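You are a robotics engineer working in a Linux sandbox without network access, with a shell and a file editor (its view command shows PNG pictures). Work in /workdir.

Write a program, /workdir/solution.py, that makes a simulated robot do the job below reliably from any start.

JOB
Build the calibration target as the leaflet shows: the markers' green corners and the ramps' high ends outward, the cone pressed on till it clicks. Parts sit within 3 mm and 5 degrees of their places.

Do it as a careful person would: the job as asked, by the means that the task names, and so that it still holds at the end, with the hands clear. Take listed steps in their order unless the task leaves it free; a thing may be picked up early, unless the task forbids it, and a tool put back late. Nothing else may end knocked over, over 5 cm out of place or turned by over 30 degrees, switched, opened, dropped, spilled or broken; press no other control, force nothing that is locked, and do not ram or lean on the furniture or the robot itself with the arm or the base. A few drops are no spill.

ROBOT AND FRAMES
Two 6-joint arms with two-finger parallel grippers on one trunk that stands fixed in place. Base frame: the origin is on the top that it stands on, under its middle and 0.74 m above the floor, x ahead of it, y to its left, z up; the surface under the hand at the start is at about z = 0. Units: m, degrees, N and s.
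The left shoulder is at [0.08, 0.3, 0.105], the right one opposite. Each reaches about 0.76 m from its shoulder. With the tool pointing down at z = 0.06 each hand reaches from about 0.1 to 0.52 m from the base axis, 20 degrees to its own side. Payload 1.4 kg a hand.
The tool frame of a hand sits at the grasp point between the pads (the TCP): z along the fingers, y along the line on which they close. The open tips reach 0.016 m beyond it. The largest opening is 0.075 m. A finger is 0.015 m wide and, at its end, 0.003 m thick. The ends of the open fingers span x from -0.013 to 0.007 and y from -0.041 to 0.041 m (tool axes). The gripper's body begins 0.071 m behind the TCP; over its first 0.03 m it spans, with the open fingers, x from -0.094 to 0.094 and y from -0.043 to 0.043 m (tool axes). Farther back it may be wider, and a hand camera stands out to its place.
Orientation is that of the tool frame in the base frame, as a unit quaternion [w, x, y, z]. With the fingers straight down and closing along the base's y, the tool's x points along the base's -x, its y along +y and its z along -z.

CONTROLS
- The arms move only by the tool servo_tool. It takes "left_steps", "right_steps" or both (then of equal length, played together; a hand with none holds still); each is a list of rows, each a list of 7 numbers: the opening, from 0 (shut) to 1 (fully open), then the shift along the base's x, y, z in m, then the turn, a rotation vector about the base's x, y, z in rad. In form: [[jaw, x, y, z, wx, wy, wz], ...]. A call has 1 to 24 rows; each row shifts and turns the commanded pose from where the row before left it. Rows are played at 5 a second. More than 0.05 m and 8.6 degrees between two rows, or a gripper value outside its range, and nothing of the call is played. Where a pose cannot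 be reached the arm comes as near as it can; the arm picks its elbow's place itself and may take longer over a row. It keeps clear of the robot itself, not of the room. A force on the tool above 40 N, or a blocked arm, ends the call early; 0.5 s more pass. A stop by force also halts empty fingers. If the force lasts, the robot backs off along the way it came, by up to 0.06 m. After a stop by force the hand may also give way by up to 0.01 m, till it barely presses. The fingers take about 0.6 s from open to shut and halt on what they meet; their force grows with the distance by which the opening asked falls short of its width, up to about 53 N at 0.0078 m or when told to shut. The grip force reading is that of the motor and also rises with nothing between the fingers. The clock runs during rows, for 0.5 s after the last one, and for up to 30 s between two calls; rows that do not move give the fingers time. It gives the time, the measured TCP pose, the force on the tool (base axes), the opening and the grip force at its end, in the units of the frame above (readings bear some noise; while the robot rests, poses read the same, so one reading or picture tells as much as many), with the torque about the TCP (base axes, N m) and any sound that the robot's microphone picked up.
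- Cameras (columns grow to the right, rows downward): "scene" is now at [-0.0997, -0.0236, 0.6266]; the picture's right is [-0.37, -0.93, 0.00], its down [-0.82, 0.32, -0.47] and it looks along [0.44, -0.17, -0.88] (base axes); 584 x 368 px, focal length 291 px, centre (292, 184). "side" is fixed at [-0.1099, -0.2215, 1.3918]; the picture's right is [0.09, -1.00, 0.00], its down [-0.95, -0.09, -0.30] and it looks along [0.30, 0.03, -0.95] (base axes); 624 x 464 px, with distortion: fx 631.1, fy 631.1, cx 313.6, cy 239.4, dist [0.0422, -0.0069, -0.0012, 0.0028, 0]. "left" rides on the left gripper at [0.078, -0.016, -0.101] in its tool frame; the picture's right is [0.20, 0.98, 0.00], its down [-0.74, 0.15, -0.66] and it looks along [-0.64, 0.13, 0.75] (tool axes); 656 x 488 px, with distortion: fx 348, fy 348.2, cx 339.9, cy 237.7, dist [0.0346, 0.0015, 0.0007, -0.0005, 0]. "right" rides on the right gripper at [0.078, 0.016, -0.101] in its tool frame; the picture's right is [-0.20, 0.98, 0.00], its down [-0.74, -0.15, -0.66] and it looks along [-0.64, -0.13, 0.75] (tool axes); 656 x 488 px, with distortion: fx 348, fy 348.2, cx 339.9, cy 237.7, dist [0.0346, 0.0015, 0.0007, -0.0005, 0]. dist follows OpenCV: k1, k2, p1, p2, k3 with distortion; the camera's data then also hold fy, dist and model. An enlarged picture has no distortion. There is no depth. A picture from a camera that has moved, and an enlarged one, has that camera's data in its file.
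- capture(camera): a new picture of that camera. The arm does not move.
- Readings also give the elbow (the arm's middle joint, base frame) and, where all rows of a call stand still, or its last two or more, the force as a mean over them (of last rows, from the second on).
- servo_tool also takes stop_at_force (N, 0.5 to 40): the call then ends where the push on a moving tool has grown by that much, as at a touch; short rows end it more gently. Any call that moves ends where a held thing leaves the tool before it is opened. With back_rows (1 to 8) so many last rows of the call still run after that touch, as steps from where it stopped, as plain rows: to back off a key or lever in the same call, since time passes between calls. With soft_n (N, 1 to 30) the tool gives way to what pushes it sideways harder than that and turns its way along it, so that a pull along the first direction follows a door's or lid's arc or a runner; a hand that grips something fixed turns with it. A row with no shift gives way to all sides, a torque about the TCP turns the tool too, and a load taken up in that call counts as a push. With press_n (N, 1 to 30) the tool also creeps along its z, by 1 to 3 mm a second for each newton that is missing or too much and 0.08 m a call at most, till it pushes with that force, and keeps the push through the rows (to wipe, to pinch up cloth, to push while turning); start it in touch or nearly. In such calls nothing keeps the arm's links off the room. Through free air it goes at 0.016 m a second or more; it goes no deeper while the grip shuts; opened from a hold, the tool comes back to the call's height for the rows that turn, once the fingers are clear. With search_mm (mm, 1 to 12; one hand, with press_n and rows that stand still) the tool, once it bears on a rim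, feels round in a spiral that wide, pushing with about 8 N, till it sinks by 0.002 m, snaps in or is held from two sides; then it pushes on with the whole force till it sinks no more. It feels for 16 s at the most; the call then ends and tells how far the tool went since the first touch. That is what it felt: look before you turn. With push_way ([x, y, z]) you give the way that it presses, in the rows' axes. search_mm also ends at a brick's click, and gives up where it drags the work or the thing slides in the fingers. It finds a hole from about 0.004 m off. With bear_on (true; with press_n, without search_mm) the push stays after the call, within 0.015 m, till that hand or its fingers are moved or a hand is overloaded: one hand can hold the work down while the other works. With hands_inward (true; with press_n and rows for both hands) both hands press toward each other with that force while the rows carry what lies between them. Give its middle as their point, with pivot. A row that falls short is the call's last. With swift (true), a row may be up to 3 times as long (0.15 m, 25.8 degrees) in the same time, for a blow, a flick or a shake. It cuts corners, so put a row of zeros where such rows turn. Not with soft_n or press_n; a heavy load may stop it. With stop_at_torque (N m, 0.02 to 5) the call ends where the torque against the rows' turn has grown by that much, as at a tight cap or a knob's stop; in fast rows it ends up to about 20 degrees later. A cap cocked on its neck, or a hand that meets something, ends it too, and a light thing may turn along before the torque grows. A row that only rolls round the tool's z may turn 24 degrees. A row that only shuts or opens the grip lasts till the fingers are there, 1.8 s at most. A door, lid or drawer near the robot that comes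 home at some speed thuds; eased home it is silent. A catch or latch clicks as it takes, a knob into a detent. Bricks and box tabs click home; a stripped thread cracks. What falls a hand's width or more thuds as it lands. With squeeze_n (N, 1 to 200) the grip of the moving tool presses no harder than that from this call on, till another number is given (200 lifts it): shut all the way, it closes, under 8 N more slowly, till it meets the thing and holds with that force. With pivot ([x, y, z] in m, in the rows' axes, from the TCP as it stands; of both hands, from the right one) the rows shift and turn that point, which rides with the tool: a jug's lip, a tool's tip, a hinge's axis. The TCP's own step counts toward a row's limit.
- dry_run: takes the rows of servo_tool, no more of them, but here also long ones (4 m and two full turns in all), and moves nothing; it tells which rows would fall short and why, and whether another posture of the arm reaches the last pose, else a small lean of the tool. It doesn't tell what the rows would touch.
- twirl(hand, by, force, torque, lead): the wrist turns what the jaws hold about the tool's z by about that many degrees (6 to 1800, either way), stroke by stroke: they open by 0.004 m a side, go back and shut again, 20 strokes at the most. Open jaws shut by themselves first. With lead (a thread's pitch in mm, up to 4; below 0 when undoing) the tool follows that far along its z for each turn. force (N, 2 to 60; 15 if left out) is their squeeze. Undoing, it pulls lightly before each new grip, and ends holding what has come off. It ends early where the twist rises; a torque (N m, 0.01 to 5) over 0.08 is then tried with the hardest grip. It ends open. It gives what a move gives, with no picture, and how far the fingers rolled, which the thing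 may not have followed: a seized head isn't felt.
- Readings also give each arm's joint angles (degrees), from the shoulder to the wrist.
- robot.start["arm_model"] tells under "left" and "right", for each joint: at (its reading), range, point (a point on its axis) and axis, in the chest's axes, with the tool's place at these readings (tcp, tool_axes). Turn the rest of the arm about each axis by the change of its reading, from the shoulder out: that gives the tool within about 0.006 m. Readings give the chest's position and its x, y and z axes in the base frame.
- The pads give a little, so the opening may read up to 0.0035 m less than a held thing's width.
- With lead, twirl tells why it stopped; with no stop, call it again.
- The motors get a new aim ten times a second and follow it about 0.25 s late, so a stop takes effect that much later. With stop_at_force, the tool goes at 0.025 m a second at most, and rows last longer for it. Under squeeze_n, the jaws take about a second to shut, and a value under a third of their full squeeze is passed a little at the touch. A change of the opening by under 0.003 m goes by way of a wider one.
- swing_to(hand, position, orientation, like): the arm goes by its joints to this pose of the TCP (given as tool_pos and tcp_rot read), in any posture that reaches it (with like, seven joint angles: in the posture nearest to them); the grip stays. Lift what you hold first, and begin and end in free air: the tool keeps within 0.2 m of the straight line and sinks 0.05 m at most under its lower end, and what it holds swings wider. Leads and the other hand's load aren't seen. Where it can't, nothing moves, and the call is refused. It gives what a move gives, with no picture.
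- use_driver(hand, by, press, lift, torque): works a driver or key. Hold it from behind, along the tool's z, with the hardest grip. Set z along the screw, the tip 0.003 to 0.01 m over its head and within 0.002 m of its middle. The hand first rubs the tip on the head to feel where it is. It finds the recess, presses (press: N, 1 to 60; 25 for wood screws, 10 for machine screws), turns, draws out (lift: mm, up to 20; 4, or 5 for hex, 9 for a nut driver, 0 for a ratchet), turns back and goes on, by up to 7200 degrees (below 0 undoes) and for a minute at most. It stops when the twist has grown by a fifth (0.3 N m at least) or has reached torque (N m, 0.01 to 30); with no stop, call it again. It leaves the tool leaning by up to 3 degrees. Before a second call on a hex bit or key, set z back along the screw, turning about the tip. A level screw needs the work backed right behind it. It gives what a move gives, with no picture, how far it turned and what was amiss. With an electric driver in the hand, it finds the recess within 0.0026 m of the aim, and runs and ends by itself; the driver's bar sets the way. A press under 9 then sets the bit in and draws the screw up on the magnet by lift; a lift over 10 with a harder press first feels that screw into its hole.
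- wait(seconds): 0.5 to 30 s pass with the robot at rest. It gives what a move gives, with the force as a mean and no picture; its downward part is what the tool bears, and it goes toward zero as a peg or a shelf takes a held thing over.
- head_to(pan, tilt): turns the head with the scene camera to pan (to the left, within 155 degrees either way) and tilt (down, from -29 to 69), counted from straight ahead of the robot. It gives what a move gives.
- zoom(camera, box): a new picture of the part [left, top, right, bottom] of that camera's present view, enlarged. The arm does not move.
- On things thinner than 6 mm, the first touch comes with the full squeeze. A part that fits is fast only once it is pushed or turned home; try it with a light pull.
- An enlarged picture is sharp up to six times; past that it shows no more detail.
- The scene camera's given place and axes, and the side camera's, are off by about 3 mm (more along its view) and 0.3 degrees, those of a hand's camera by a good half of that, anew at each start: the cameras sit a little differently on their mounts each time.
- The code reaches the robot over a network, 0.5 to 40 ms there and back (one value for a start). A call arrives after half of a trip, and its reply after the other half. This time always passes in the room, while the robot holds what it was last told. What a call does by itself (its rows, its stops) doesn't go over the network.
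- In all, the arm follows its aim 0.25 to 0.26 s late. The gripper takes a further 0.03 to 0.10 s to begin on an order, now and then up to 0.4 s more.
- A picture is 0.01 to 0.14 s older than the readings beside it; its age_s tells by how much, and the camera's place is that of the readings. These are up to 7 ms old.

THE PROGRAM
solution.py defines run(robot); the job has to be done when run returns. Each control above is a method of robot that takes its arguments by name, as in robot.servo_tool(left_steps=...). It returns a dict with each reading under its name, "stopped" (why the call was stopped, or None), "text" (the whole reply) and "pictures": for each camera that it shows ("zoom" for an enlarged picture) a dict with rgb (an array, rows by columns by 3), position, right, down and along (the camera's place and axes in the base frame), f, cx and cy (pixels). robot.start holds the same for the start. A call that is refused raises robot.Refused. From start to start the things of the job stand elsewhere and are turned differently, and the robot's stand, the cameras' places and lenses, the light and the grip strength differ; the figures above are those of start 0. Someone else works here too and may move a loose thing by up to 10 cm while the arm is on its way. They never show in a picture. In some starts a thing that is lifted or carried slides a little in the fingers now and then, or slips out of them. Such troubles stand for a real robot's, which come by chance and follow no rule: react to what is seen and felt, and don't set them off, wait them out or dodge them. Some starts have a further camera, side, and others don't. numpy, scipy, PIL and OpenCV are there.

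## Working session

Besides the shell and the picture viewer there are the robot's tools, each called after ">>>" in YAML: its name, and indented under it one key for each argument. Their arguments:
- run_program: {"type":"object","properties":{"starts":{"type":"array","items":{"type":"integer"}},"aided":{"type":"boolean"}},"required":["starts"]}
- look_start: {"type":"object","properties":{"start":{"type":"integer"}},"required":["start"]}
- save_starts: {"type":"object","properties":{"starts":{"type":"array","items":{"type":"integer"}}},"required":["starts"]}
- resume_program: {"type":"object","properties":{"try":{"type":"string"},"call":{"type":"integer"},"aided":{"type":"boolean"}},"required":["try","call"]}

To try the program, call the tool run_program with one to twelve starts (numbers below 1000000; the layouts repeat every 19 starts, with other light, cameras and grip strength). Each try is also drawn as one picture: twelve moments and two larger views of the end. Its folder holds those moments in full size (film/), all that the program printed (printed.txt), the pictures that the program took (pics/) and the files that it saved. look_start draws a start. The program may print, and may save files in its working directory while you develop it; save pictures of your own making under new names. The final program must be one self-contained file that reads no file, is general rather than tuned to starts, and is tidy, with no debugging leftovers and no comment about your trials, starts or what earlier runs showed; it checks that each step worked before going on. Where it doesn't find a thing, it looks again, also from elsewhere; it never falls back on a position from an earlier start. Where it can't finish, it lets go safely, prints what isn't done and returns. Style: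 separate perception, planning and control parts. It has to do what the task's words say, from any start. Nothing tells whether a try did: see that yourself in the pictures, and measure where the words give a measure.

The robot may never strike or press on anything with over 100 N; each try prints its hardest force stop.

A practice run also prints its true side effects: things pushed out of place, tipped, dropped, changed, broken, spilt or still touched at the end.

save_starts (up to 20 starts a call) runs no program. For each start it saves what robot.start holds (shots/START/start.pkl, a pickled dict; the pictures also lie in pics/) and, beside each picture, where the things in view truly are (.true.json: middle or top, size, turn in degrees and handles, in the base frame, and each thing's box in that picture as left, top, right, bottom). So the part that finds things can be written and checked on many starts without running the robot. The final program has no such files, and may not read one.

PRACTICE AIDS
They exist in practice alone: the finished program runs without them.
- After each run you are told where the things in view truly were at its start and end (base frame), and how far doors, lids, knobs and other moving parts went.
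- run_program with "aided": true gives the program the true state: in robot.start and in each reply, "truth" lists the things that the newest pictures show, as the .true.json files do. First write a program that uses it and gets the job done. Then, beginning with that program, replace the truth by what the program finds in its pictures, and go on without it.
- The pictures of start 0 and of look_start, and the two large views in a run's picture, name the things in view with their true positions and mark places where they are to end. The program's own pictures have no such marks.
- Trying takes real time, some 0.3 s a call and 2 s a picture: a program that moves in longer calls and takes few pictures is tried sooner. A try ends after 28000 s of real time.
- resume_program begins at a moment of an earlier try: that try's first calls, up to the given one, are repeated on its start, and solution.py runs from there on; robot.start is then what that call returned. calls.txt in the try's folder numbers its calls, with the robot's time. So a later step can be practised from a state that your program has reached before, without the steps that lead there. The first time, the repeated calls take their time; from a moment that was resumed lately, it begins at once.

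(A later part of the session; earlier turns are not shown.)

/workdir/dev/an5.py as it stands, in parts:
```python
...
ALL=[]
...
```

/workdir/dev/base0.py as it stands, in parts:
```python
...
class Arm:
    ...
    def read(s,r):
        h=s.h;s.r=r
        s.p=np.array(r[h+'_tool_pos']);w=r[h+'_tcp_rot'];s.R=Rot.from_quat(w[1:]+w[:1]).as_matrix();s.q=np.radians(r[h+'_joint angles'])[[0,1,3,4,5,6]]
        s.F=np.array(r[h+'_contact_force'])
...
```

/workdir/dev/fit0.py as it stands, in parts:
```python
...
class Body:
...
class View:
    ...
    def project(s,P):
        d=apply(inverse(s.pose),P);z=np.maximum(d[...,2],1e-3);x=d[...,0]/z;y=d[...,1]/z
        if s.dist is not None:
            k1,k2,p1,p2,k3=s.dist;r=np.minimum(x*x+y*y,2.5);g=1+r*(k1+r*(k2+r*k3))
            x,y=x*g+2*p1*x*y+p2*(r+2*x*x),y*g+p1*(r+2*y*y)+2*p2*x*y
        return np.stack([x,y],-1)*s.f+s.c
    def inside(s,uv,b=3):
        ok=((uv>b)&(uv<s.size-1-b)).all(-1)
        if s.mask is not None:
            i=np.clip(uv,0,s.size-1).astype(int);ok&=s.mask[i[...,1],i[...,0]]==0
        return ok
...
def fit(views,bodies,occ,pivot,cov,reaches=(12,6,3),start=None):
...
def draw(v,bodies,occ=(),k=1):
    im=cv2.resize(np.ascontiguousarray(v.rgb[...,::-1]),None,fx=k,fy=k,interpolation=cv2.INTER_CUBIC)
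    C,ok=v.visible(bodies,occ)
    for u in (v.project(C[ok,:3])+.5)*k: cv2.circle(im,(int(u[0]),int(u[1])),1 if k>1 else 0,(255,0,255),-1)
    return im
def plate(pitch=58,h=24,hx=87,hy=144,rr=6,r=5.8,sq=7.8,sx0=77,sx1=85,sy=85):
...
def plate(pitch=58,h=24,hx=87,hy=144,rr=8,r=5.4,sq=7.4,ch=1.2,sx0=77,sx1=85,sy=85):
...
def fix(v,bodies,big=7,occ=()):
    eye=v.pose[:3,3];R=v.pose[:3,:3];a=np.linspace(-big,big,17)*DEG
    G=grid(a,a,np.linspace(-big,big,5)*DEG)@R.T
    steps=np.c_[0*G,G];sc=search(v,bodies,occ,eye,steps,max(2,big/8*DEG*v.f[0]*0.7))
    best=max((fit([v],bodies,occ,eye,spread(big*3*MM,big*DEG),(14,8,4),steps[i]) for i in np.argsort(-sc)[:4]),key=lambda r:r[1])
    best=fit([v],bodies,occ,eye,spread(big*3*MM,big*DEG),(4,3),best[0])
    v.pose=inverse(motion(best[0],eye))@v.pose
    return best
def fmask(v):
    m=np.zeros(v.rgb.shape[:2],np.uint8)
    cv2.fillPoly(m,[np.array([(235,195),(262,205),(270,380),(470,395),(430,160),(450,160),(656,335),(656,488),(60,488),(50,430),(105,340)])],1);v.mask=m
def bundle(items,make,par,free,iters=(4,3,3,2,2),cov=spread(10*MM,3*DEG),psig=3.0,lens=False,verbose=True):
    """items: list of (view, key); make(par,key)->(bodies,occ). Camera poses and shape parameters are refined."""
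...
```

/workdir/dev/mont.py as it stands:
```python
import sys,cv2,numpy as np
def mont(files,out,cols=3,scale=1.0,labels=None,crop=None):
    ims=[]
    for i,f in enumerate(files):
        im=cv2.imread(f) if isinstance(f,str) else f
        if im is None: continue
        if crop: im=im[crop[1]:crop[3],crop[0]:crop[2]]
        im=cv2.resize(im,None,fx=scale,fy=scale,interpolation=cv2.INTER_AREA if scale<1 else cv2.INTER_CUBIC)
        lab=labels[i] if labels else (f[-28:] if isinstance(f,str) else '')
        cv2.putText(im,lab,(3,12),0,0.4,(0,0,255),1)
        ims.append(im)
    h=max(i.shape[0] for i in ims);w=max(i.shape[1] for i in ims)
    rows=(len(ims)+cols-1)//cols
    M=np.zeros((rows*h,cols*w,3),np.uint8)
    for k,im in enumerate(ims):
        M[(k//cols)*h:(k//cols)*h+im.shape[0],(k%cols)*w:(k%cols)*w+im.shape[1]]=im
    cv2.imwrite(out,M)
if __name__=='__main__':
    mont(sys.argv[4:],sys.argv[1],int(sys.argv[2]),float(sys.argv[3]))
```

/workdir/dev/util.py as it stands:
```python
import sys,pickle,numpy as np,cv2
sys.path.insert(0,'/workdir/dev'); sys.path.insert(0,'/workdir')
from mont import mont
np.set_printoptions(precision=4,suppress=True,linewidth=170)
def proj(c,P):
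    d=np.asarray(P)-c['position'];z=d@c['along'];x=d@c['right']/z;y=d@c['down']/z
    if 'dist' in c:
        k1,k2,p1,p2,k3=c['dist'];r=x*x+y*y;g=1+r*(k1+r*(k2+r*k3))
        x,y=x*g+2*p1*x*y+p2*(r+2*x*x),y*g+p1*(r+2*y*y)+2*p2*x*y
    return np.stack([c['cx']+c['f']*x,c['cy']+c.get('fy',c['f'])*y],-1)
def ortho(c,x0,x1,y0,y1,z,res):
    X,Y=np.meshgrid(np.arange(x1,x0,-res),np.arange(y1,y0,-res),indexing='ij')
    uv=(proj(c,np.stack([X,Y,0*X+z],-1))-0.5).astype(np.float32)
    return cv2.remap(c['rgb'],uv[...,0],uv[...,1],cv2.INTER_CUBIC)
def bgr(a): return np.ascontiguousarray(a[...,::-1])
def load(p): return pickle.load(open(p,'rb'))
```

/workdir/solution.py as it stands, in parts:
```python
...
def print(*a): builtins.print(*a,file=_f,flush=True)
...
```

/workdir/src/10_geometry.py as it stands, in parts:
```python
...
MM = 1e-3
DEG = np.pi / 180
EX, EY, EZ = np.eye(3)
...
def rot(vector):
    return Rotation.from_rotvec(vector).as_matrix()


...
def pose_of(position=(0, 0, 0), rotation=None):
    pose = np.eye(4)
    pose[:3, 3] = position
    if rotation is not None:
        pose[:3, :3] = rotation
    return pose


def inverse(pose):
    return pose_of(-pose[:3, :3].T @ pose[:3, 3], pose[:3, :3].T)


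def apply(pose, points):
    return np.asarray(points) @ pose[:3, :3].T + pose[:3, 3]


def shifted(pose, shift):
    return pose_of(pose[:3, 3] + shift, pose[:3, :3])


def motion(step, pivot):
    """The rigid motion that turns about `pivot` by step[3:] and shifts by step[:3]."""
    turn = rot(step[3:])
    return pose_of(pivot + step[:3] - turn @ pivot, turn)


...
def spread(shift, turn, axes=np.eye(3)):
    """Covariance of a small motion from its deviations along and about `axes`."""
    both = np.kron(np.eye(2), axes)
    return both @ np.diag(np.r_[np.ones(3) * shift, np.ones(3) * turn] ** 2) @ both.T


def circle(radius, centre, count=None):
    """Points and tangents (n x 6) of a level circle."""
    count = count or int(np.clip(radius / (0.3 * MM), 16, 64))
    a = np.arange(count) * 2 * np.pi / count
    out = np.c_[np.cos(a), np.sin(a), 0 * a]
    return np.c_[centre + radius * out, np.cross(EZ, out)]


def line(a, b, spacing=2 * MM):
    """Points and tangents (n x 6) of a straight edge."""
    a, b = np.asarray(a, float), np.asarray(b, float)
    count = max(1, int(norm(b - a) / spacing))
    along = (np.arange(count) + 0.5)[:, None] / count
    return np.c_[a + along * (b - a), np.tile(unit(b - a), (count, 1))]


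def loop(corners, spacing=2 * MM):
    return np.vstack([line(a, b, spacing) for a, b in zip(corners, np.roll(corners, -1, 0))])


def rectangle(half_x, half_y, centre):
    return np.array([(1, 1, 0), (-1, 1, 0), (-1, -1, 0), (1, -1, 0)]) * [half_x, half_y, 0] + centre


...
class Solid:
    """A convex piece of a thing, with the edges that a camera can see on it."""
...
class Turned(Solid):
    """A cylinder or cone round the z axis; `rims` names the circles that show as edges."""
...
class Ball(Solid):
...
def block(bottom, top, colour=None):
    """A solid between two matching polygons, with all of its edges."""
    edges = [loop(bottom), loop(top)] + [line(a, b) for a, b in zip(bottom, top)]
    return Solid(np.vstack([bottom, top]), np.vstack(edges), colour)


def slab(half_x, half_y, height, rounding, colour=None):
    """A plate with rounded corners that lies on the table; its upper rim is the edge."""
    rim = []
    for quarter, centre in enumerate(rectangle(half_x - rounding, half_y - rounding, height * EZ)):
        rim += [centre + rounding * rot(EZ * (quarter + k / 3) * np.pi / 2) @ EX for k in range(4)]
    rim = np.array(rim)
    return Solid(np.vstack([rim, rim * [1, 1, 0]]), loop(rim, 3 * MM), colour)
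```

```bash
cd /workdir; cat >> dev/an5.py <<'E'
def finger(p,side,w,T):
    S=[]
    for k in range(4):
        z,xf,xb,yi,yo,yb,yj=[p[f'{n}{k}'] for n in('z','xf','xb','yi','yo','yb','yj')]
        S.append(np.array([(xf,yi,z),(xf,yo,z),(xb,yb,z),(xb,yi,z)])*MM*[1,side,1])
    sol=[Solid(np.vstack([a,b]),np.vstack([line(u,v,1.5*MM) for u,v in zip(a,b)]) if a[0,2]>-0.03 else NO_EDGES) for a,b in zip(S,S[1:])]
    return Body(sol,loop(S[0],0.7*MM),T@pose_of([0,side*w/2,0]))
par={}
for k,row in enumerate([(15.3,6.2,-6,0.3,2.9,2.9),(-8,6.8,-27,1,7,7),(-42,7.3,-60,3,23,20),(-57,7,-85,3,24,22)]):
    par.update({f'{n}{k}':x for n,x in zip(('z','xf','xb','yi','yo','yb','yj'),row+(0,))})
items=[];i=0
for s in (0,5,8,13,3,15):
    L=load(f'runs/004_start{s}/log.pkl')
    for h in('right','left'):
        off=(np.array([6.2,0,15.3])-ALL[i][:3])*MM;i+=1
        for l in L:
            if 'pic' in l and l['tag'] in('jaw','jawz') and l['h']==h:
                v=View(l['pic']);v.raw=inverse(pose_of(l['p'],l['R']))@v.pose;v.pose=shifted(v.raw,off);v.given=v.pose.copy();v.l=l;v.s=s
                items.append((v,round(l['w'],4)))
mk=lambda p,w:([finger(p,s,w,np.eye(4)) for s in(1,-1)],[])
free=['z0','z1','xf1','xf2','xb0','xb1','yi0','yi1','yi2','yo0','yo1','yo2']
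par=bundle(items,mk,par,free,(8,6,4,3,3,3),spread(0.1*MM,0.05*DEG),psig=1)
for i in range(0,len(items),12):
    o=[]
    for j in (0,1,3,5,11):
        v,w=items[i+j];g=v.pose;v.pose=v.raw.copy();B=mk(par,w)[0];eye=v.pose[:3,3]
        x,sc,_,_=fit([v],B,[],eye,spread(1.7*MM,0.17*DEG),(30,16,8,4,3,3))
        v.pose=inverse(motion(x,eye))@v.pose
        o.append(np.round(np.r_[(apply(v.pose@inverse(g),[0,0,0.01])-[0,0,0.01])/MM,sc],2))
    print(*o)
E
python3 dev/an5.py | tail -13
```

```text
z0=14.76(0.02) z1=-12.19(0.05) xf1=6.39(0.02) xf2=7.12(0.03) xb0=-5.92(0.04) xb1=-28.99(0.06) yi0=-0.17(0.01) yi1=0.54(0.01) yi2=3.35(0.01) yo0=2.67(0.01) yo1=7.37(0.01) yo2=19.24(0.02) score [0.64 0.1 ] 
[-0.01  0.    0.04  0.71] [ 0.02  0.02 -0.1   0.59] [-0.04 -0.01  0.06  0.6 ] [-0.1  -0.02  0.2   0.61] [ 0.05  0.01 -0.14  0.59]
[ 0.01 -0.01 -0.05  0.72] [ 0.02 -0.02 -0.12  0.58] [-0.02  0.01 -0.01  0.61] [-0.01  0.01  0.02  0.6 ] [ 0.02 -0.   -0.1   0.58]
[ 0.11 -0.   -0.23  0.7 ] [ 0.08  0.02 -0.31  0.61] [ 0.06  0.02 -0.2   0.61] [ 0.07  0.02 -0.11  0.62] [ 0.06  0.03 -0.28  0.62]
[ 0.06 -0.02 -0.1   0.7 ] [ 0.08 -0.03 -0.23  0.56] [ 0.04 -0.   -0.12  0.61] [-0.02  0.01  0.05  0.63] [ 0.07 -0.03 -0.23  0.56]
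[ 0.07  0.02 -0.13  0.72] [ 0.05  0.04 -0.22  0.6 ] [ 0.06  0.02 -0.18  0.61] [-0.17 -0.05  0.46  0.63] [ 0.06  0.04 -0.24  0.59]
[ 0.02 -0.02 -0.02  0.69] [ 0.05 -0.02 -0.16  0.54] [ 0.    0.   -0.03  0.6 ] [-0.31  0.09  0.68  0.62] [ 0.04 -0.03 -0.17  0.55]
[-0.   -0.02  0.05  0.71] [ 0.05  0.01 -0.12  0.6 ] [-0.05 -0.02  0.15  0.59] [ 0.06  0.01 -0.07  0.58] [ 0.07  0.02 -0.2   0.61]
[-0.1  -0.01  0.25  0.68] [-0.01 -0.02 -0.03  0.54] [-0.14  0.02  0.3   0.58] [-0.33  0.09  0.73  0.61] [-0.02 -0.02  0.03  0.54]
[-0.03  0.    0.04  0.72] [ 0.02  0.01 -0.11  0.59] [-0.14 -0.03  0.31  0.58] [-0.27 -0.07  0.55  0.64] [-0.02 -0.    0.03  0.6 ]
[-0.03 -0.04  0.09  0.67] [ 0.03 -0.03 -0.13  0.55] [-0.03 -0.01  0.03  0.59] [-0.11  0.02  0.25  0.61] [ 0.03 -0.04 -0.17  0.55]
[-0.04 -0.01  0.09  0.71] [ 0.03  0.02 -0.13  0.59] [-0.04 -0.01  0.12  0.6 ] [ 0.04 -0.   -0.01  0.62] [ 0.1   0.03 -0.37  0.59]
[ 0.03 -0.02 -0.06  0.72] [ 0.03 -0.03 -0.16  0.58] [-0.05  0.01  0.13  0.62] [-0.05  0.02  0.15  0.63] [ 0.03 -0.04 -0.14  0.59]
```

```bash
cd /workdir; cat > dev/an6.py <<'E'
import sys; sys.path.insert(0,'dev')
from util import *
from fit0 import *
def at(x,y,z,yaw=0): return pose_of([x,y,z],rot(EZ*yaw*DEG))
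def T(r0,z0,r1,z1,rims=(0,1)): return Turned(r0*MM,z0*MM,r1*MM,z1*MM,None,rims)
def post(p,H,pose): return Body([T(p['fr'],0,p['fr'],p['fh']),T(p['sr'],p['fh'],p['sr'],H+p['bz']-9,()),Ball(p['br']*MM,(H+p['bz'])*MM)],pose=pose)
def spindle(p,pose): return Body([T(p['pr'],0,p['pr'],p['ph']),T(p['qr'],p['ph'],p['qr'],p['qh']-p['qc'],(1,)),T(p['qr'],p['qh']-p['qc'],p['qt'],p['qh'],(1,))],pose=pose)
def marker(p,pose):
    a,h,c=p['ma']*MM,p['mh']*MM,p['mc']*MM
    m=[line([-c,0,h],[c,0,h]),line([0,-c,h],[0,c,h])]+[line([s*c,s*c,h],q) for s in(1,-1) for q in([0,s*c,h],[s*c,0,h])]+[line([c,p['mg']*MM,h],[p['mg']*MM,c,h])]
    return Body([block(rectangle(a,a,0*EZ),rectangle(a,a,h*EZ))],np.vstack(m),pose)
def ramp(p,pose):
    b=rectangle(p['ra']*MM,p['rb']*MM,0*EZ);t=b.copy();t[:,2]=np.where(t[:,0]>0,p['rh'],p['rl'])*MM
    return Body([block(b,t)],pose=pose)
def disc(p,n,pose): return Body([T(p['d'+n],0,p['d'+n],p['dh'])],circle(p['di']*MM,p['dh']*MM*EZ),pose)
def cone(p,pose): return Body([T(p['cr'],0,p['cr'],p['ch']),T(p['cr2'],p['ch'],p['ct'],p['cH'],())],pose=pose)
par=dict(fr=15.5,fh=4,sr=7,bz=28,br=12.7,pr=12,ph=3,qr=5,qh=50,qc=1.5,qt=3.5,th=20,tx=52,ty=85,tr=6,ux=22,uh=20,ma=19,mh=12,mc=17.5,mg=0,ra=19,rb=14,rh=30,rl=10,vh=20,vx=62,vy=97,dl=28,dm=22,ds=16,dh=12,di=5.7,cr=10,cr2=10,ch=12,ct=0.5,cH=32,tcx=252,vcx=262)
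MY=float(sys.argv[1]);RY=float(sys.argv[2])
def mk(p,key):
    kind,s=key;z=p['th']*MM;B=[]
    if kind=='po':
        B=[post(p,H,at(x,y,z)) for x,y,H in((.282,.143,20),(.222,.027,0),(.222,.143,0),(.282,.027,40),(.222,.085,20),(.282,.085,40))]
        B+=[Body([slab(p['tx']*MM,p['ty']*MM,z,p['tr']*MM)],pose=at(p['tcx']*MM,.085,0)),spindle(p,at(.365,.015,p['uh']*MM)),Body([slab(p['ux']*MM,p['ux']*MM,p['uh']*MM,p['tr']*MM)],pose=at(.365,.015,0))]
        B.append(disc(p,'m',at(p[f'mx{s}']*MM,p[f'my{s}']*MM,0)))
        if f'cx{s}' in p: B.append(cone(p,at(p[f'cx{s}']*MM,p[f'cy{s}']*MM,0)))
    else:
        z=p['vh']*MM
        B=[marker(p,at(x,y,z,a+MY)) for x,y,a in((.226,-.425,-90),(.226,-.495,0),(.298,-.425,0),(.298,-.565,180))]+[ramp(p,at(x,y,z,a+RY)) for x,y,a in((.226,-.565,-90),(.298,-.495,0))]
        B.append(Body([slab(p['vx']*MM,p['vy']*MM,z,p['tr']*MM)],pose=at(p['vcx']*MM,-.495,0)))
        B+=[disc(p,n,at(p[f'{n}x{s}']*MM,p[f'{n}y{s}']*MM,0)) for n in'ls']
    return B+[plate(58,p['h'],87.3,145.7,6,5.08,7.27,0.001,78,85.8,86)],[]
par['h']=24
items=[]
for s in (0,5,8,13,3,15):
    L=load(f'runs/004_start{s}/log.pkl')
    for t in L[-1]['truth']:
        if 'disc' in t['name']: par[f"{t['name'][0]}x{s}"],par[f"{t['name'][0]}y{s}"]=np.array(t['centre'][:2])*1e3
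    for l in L:
        if 'pic' in l and l['tag'].rstrip('z') in('mk','po','sp','left','small','large'):
            v=View(l['pic']);key=('po' if l['tag'][:2] in('po','sp','le') else 'mk',s);v.l=l
            if l['tag'][-1]!='z':
                fmask(v)
                if l['h']=='left': v.mask=np.roll(v.mask[:,::-1],24,1)
                r=fix(v,mk(par,key)[0]);last=v;good=r[1]>0.4 and r[3]>150
            else: v.pose=last.pose.copy()
            if good: items.append((v,key))
            if good and l['tag']=='left' and f'cx{s}' not in par:
                c=v.rgb.astype(float);m=(c[...,0]>1.6*c[...,1])&(c[...,1]>2*c[...,2])&(c[...,0]>70)
                n,lab,st,cen=cv2.connectedComponentsWithStats(m.astype(np.uint8))
                if n>1:
                    u=cen[1+st[1:,4].argmax()];d=v.pose[:3,:3]@np.r_[(u-v.c)/v.f,1];P=v.pose[:3,3]+d*(0.013-v.pose[2,3])/d[2]
                    par[f'cx{s}'],par[f'cy{s}']=P[:2]*1e3
print(len(items))
for kind,free in(('po','fr fh sr bz br pr ph qr qh qc qt th tx ty tr ux uh dm dh di cr cr2 ch cH tcx h'.split()+[k for k in par if k[:2] in('mx','my','cx','cy')]),('mk','ma mh mc mg ra rb rh rl vh vx vy vcx dl ds dh di'.split()+[k for k in par if k[:2] in('lx','ly','sx','sy')])):
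    par=bundle([i for i in items if i[1][0]==kind and i[0].l['tag'][-1]!='z'],mk,par,free,(10,8,6,4),spread(20*MM,5*DEG),psig=1,verbose=False)
    for (v,_),(z,_) in zip(items[::2],items[1::2]): z.pose=v.pose.copy()
    par=bundle([i for i in items if i[1][0]==kind],mk,par,free,(5,4,3,3,2),spread(20*MM,5*DEG),psig=1)
pickle.dump((par,items),open('dev/an6.pkl','wb'))
I=[i for i in items if i[1][1]==5 and i[0].l['tag'][-1]=='z']
mont([draw(v,mk(par,k)[0],k=2) for v,k in [I[0],I[1],I[-8],I[-5],I[-3],I[-2]]],'view/a.png',3,0.45)
E
time python3 dev/an6.py 0 0
```

```text
114
fr=15.29(0.01) fh=3.67(0.03) sr=6.98(0.01) bz=30.19(0.03) br=12.49(0.00) pr=11.91(0.02) ph=3.47(0.05) qr=5.93(0.01) qh=52.41(0.05) qc=1.98(0.06) qt=4.15(0.03) th=20.26(0.08) tx=55.05(0.01) ty=89.92(0.02) tr=5.00(0.08) ux=25.05(0.01) uh=19.72(0.07) dm=21.95(0.01) dh=13.40(0.05) di=6.13(0.02) cr=9.95(0.06) cr2=13.14(0.45) ch=8.38(0.89) cH=33.59(0.11) tcx=251.75(0.01) h=22.44(0.14) mx0=395.63(0.06) my0=99.22(0.05) cx0=470.86(0.43) cy0=165.36(0.28) mx5=435.30(0.12) my5=-31.15(0.09) cx5=379.48(0.08) cy5=89.61(0.06) mx8=453.66(0.09) my8=24.67(0.05) cx8=476.59(0.14) cy8=128.15(0.09) mx13=358.29(0.05) my13=98.92(0.05) cx13=439.98(0.14) cy13=181.50(0.12) mx3=424.79(0.10) my3=114.82(0.07) mx15=397.42(0.06) my15=84.62(0.05) cx15=492.09(0.19) cy15=62.88(0.12) score [0.64 0.44] 
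ma=18.86(0.00) mh=13.70(0.02) mc=17.85(0.01) mg=1.40(0.19) ra=18.81(0.01) rb=13.87(0.01) rh=31.72(0.18) rl=0.14(0.04) vh=17.53(0.10) vx=64.92(0.01) vy=99.74(0.03) vcx=261.89(0.01) dl=27.66(0.03) ds=15.77(0.02) dh=11.83(0.05) di=6.09(0.02) lx0=473.23(0.20) ly0=-471.91(0.10) sx0=396.70(0.12) sy0=-431.08(0.08) lx5=453.92(0.36) ly5=-505.34(0.52) sx5=398.06(0.12) sy5=-338.28(0.12) lx8=394.53(0.10) ly8=-498.18(0.07) sx8=408.26(0.15) sy8=-419.87(0.08) lx13=407.95(0.13) ly13=-509.98(0.13) sx13=373.35(0.10) sy13=-432.83(0.07) lx3=417.61(0.14) ly3=-530.72(0.10) sx3=444.10(0.22) sy3=-435.93(0.09) lx15=411.86(0.13) ly15=-542.25(0.12) sx15=410.87(0.17) sy15=-394.56(0.10) score [0.61 0.47] Traceback (most recent call last):
  File "/workdir/dev/an6.py", line 60, in <module>
    mont([draw(v,mk(par,k)[0],k=2) for v,k in [I[0],I[1],I[-8],I[-5],I[-3],I[-2]]],'view/a.png',3,0.45)
                                                         ~^^^^
IndexError: list index out of range

real	6m2.363s
user	6m44.980s
sys	0m4.049s
```

View /workdir/view/a.png

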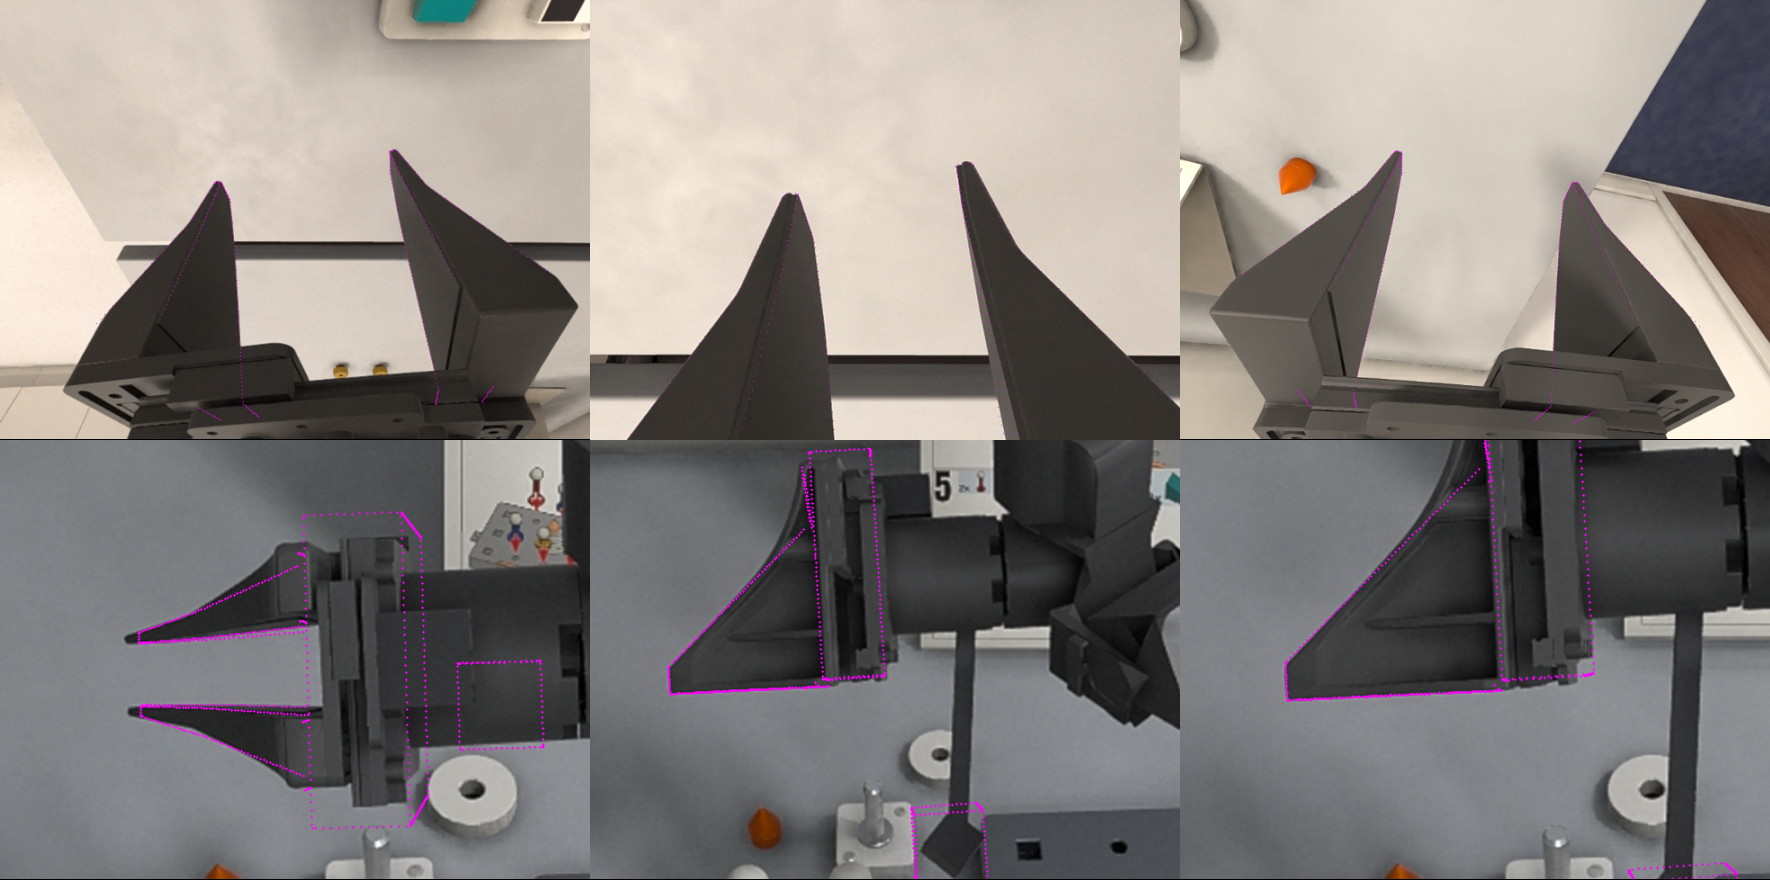

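```bash
cd /workdir
python3 - <<'E'
import re
s=open('/workdir/dev/an6.py').read()
s=s[:s.index("par['h']=24")]
s=s.replace("return B+[plate(58,p['h'],87.3,145.7,6,5.08,7.27,0.001,78,85.8,86)],[]","k=p['pitch']/58;P=plate(58*k,p['h'],87.3*k,145.7*k,6,5.08*k,7.27*k,0.001,78*k,85.8*k,86*k);P.pose=at(p['px']*MM,p['py']*MM,0);return B+[P],[]")
s+='''
par,items=load('dev/an6.pkl')
par.update(th=18,uh=18,vh=18,h=20,dh=12,pitch=58.8,px=290,py=-200,tcx=252,vcx=262,rl=12,cr=11,cr2=11,ch=14,cH=32)
for v,k in items:
    if k[0]=='po': v.pose=shifted(v.pose,-EZ*2.2*MM)
for kind,free in(('po','fr fh bz pr ph qh qc qt di cr cr2 ch cH h pitch px py'.split()+[k for k in par if k[:2] in('cx','cy')]),('mk','ma mh mc mg ra rb rh rl dl ds di h px py'.split())):
    par=bundle([i for i in items if i[1][0]==kind and i[1][1] in (5,8,15)],mk,par,free,(8,6,4,3,3,2),spread(20*MM,5*DEG),psig=1)
I={(i[0].l['tag'],i[1][1]):i for i in items[::-1]};print(list(I))
mont([draw(I[k][0],mk(par,I[k][1])[0],k=2) for k in [('mkz',8),('poz',8),('leftz',5),('leftz',8)] if k in I],'view/a.png',2,0.6)
'''
open('/workdir/dev/an7.py','w').write(s)
E
time python3 dev/an7.py 0 0
```

```text
fr=15.22(0.01) fh=4.23(0.03) bz=30.35(0.03) pr=11.95(0.02) ph=3.50(0.06) qh=52.26(0.07) qc=1.92(0.08) qt=4.15(0.04) di=6.12(0.04) cr=10.47(0.03) cr2=11.21(0.46) ch=11.63(0.89) cH=32.29(0.11) h=25.93(0.12) pitch=57.63(0.07) px=285.22(0.10) py=-199.67(0.19) cx0=470.86(1.00) cy0=165.36(1.00) cx5=379.03(0.06) cy5=89.15(0.05) cx8=476.08(0.10) cy8=127.77(0.06) cx13=439.98(1.00) cy13=181.50(1.00) cx15=491.29(0.16) cy15=62.66(0.09) score [0.7  0.59] 
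ma=18.85(0.01) mh=13.76(0.03) mc=17.85(0.01) mg=1.71(0.28) ra=18.77(0.02) rb=13.79(0.01) rh=29.64(0.21) rl=16.40(0.28) dl=27.60(0.02) ds=15.78(0.02) di=6.09(0.02) h=25.40(0.13) px=284.72(0.10) py=-200.32(0.09) score [0.6  0.46] 
[('leftz', 15), ('left', 15), ('poz', 15), ('po', 15), ('smallz', 15), ('small', 15), ('largez', 15), ('large', 15), ('mkz', 15), ('mk', 15), ('leftz', 3), ('left', 3), ('poz', 3), ('po', 3), ('smallz', 3), ('small', 3), ('largez', 3), ('large', 3), ('mkz', 3), ('mk', 3), ('leftz', 13), ('left', 13), ('poz', 13), ('po', 13), ('smallz', 13), ('small', 13), ('largez', 13), ('large', 13), ('mkz', 13), ('mk', 13), ('leftz', 8), ('left', 8), ('spz', 8), ('sp', 8), ('poz', 8), ('po', 8), ('smallz', 8), ('small', 8), ('largez', 8), ('large', 8), ('mkz', 8), ('mk', 8), ('leftz', 5), ('left', 5), ('poz', 5), ('po', 5), ('smallz', 5), ('small', 5), ('mkz', 5), ('mk', 5), ('leftz', 0), ('left', 0), ('spz', 0), ('sp', 0), ('poz', 0), ('po', 0), ('smallz', 0), ('small', 0), ('mkz', 0), ('mk', 0)]
real	0m55.557s
user	0m57.144s
sys	0m0.745s
```

View /workdir/view/a.png

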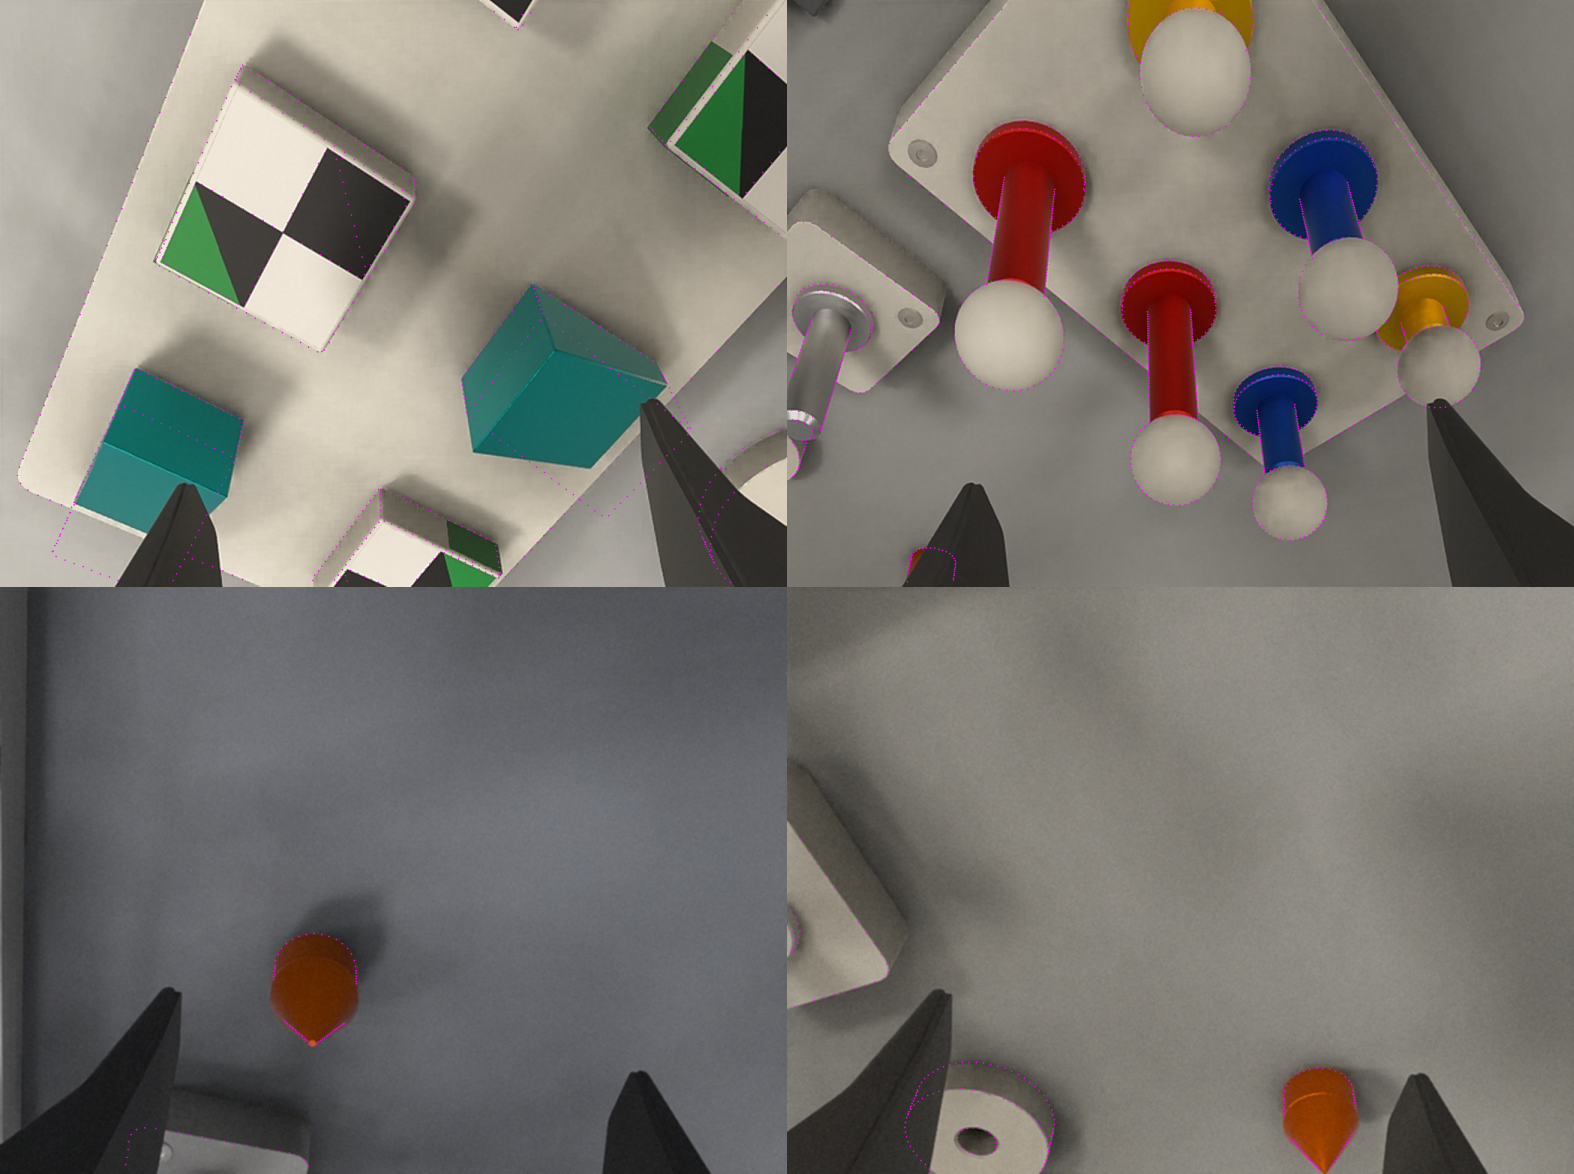

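```bash
cd /workdir; sed -i "s/h=20,dh=12,pitch=58.8,px=290/h=26,dh=12,pitch=57.7,px=285/; s/cr=11,cr2=11,ch=14,cH=32/cr=10.6,cr2=11,ch=16,cH=32,rh=32,rl=10/; s/T(p\['cr2'\],p\['ch'\]/T(p['cr'],p['ch']/; s/cr cr2 ch cH/cr ct ch cH/; s/in (5,8,15)/in (5,8,15,0,13)/; s/ds di h px py/ds di h pitch px py/; s/;print(list(I))//" dev/an7.py; cat >> dev/an7.py <<'E'
ims=[]
for v,k in items:
    if k[0]=='po' and v.l['tag'][-1]=='z' and k[1] in (5,8,15,0,13):
        c=np.array([par[f'cx{k[1]}'],par[f'cy{k[1]}'],15])*MM;u=(v.project(c)*3).astype(int)
        if v.inside(u/3,50): ims.append(draw(v,mk(par,k)[0],k=3)[u[1]-150:u[1]+150,u[0]-150:u[0]+150])
mont(ims[:10],'view/a.png',5,0.9)
E
python3 dev/an7.py 180 180
```

```text
  File "/workdir/dev/an7.py", line 34
    par.update(th=18,uh=18,vh=18,h=26,dh=12,pitch=57.7,px=285,py=-200,tcx=252,vcx=262,rl=12,cr=10.6,cr2=11,ch=16,cH=32,rh=32,rl=10)
                                                                                                                             ^^^^^
SyntaxError: keyword argument repeated: rl
```

View /workdir/view/a.png

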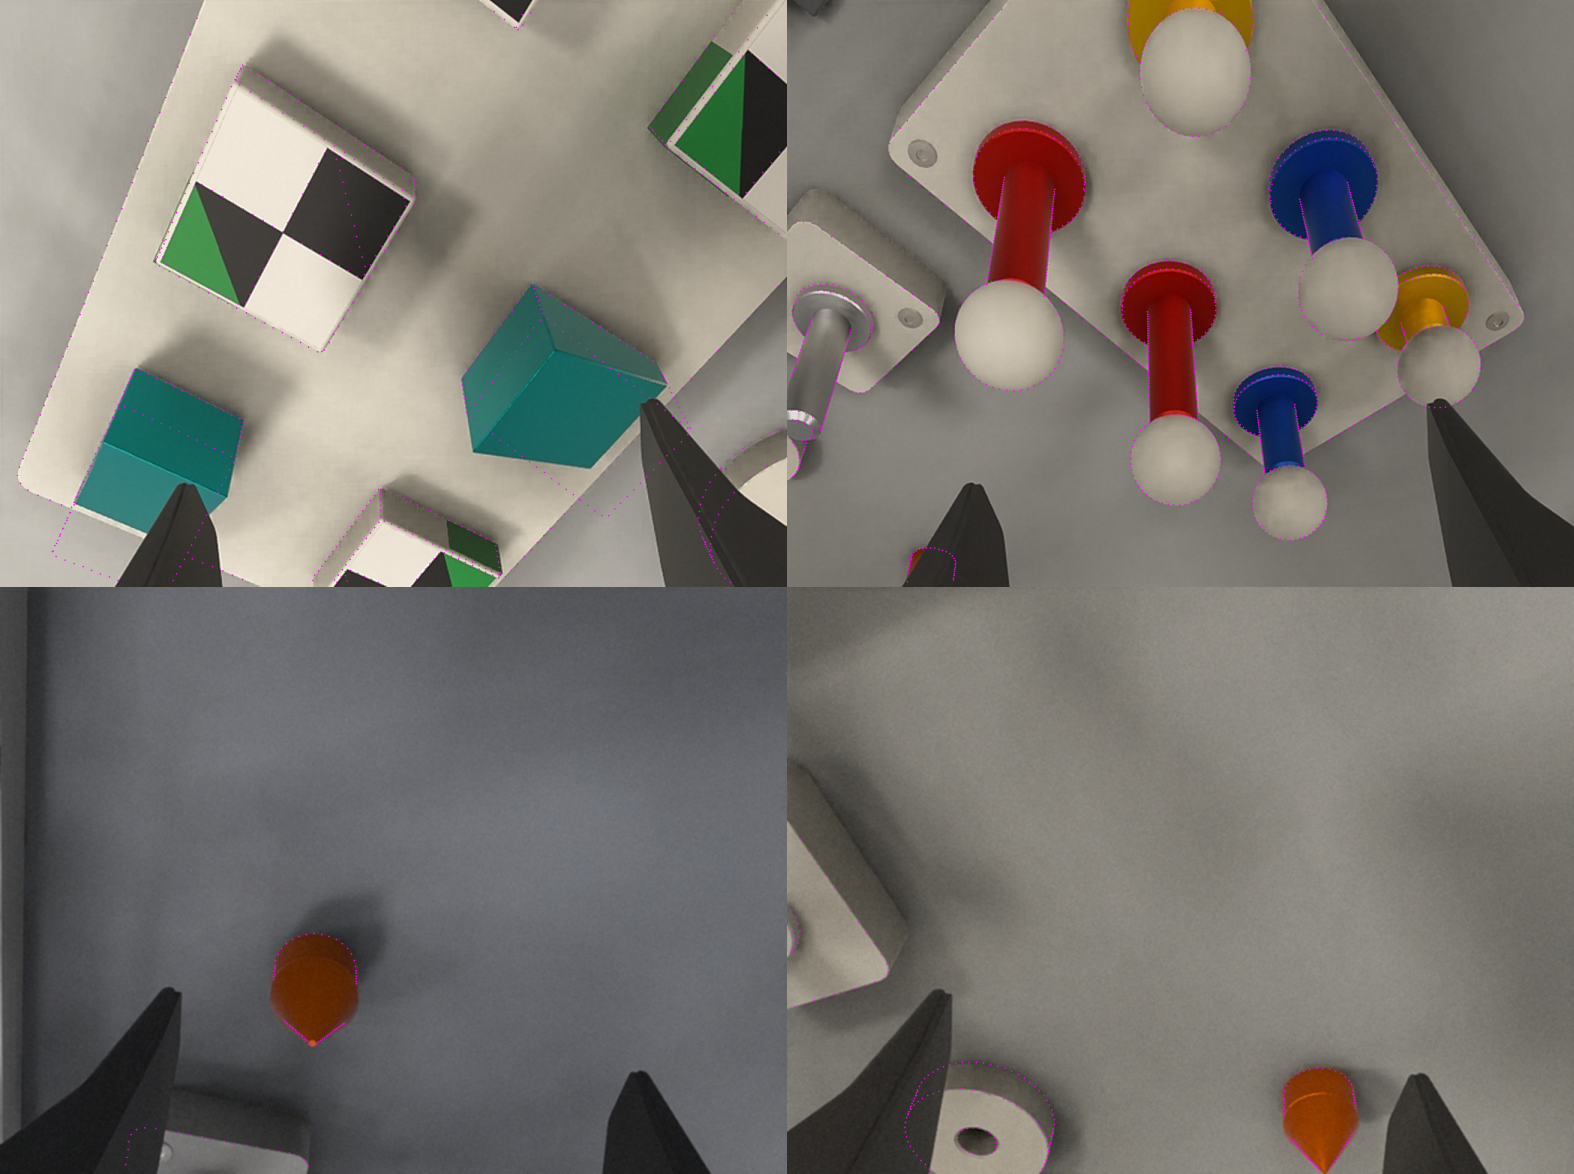

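```bash
cd /workdir; rm view/*.png; sed -i "s/vcx=262,rl=12,/vcx=262,/" dev/an7.py; python3 dev/an7.py 180 180
```

```text
fr=15.22(0.01) fh=4.25(0.03) bz=30.37(0.02) pr=11.93(0.02) ph=3.50(0.05) qh=52.29(0.05) qc=1.96(0.06) qt=4.15(0.03) di=6.13(0.02) cr=10.62(0.02) ct=0.65(0.45) ch=12.19(0.07) cH=32.08(0.89) h=25.93(0.08) pitch=57.76(0.05) px=285.00(0.07) py=-200.05(0.13) cx0=474.62(0.30) cy0=164.33(0.19) cx5=379.11(0.05) cy5=89.20(0.05) cx8=476.22(0.10) cy8=127.83(0.06) cx13=439.59(0.11) cy13=181.08(0.10) cx15=491.43(0.15) cy15=62.72(0.09) score [0.68 0.46] 
ma=18.85(0.00) mh=13.82(0.02) mc=17.85(0.01) mg=0.67(0.02) ra=18.83(0.01) rb=13.76(0.01) rh=31.37(0.03) rl=9.86(0.03) dl=27.61(0.02) ds=15.76(0.01) di=6.08(0.02) h=24.99(0.11) pitch=58.75(0.07) px=285.71(0.09) py=-197.45(0.20) score [0.68 0.55] 
```

View /workdir/view/a.png

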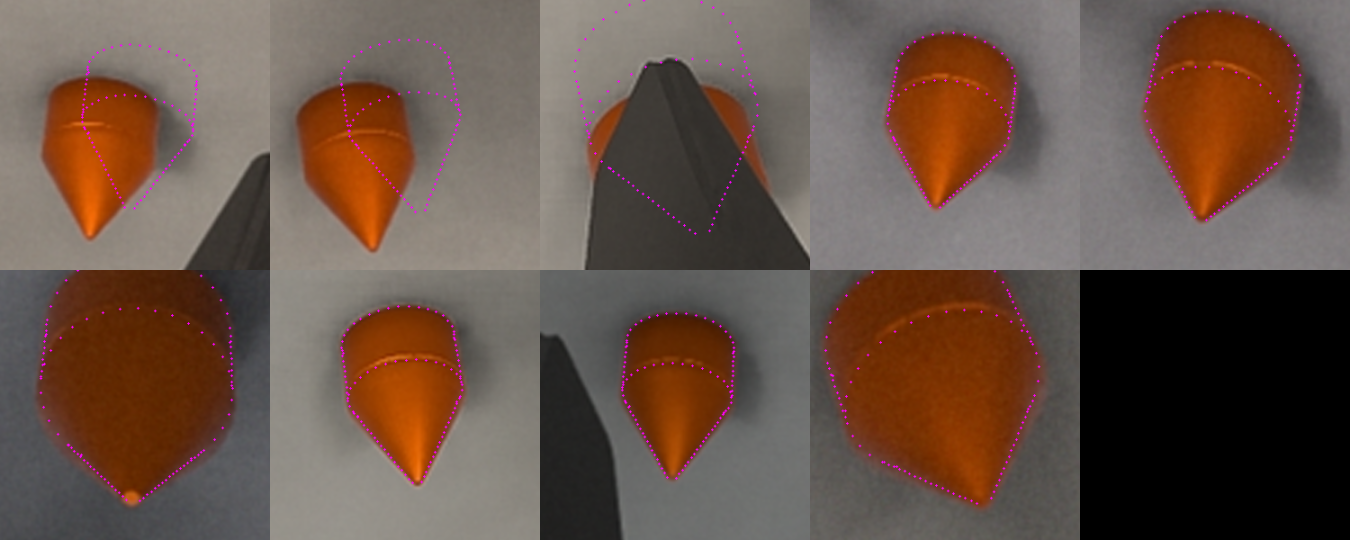

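```bash
cd /workdir
python3 - <<'E'
import sys; sys.path.insert(0,'dev')
from util import *
ims=[]
for s,c,b in((8,'scene',(240,10,500,170)),(13,'scene',(220,10,480,170)),(8,'side',(300,0,600,215)),(6,'side',(390,100,624,340))):
    S=load(f'shots/{s}/start.pkl');im=bgr(S['pictures'][c]['rgb'])[b[1]:b[3],b[0]:b[2]]
    ims.append(cv2.resize(im,None,fx=3 if c=='scene' else 2,fy=3 if c=='scene' else 2,interpolation=cv2.INTER_CUBIC))
mont(ims,'view/a.png',2,1)
E
```

```text
(no output)
```

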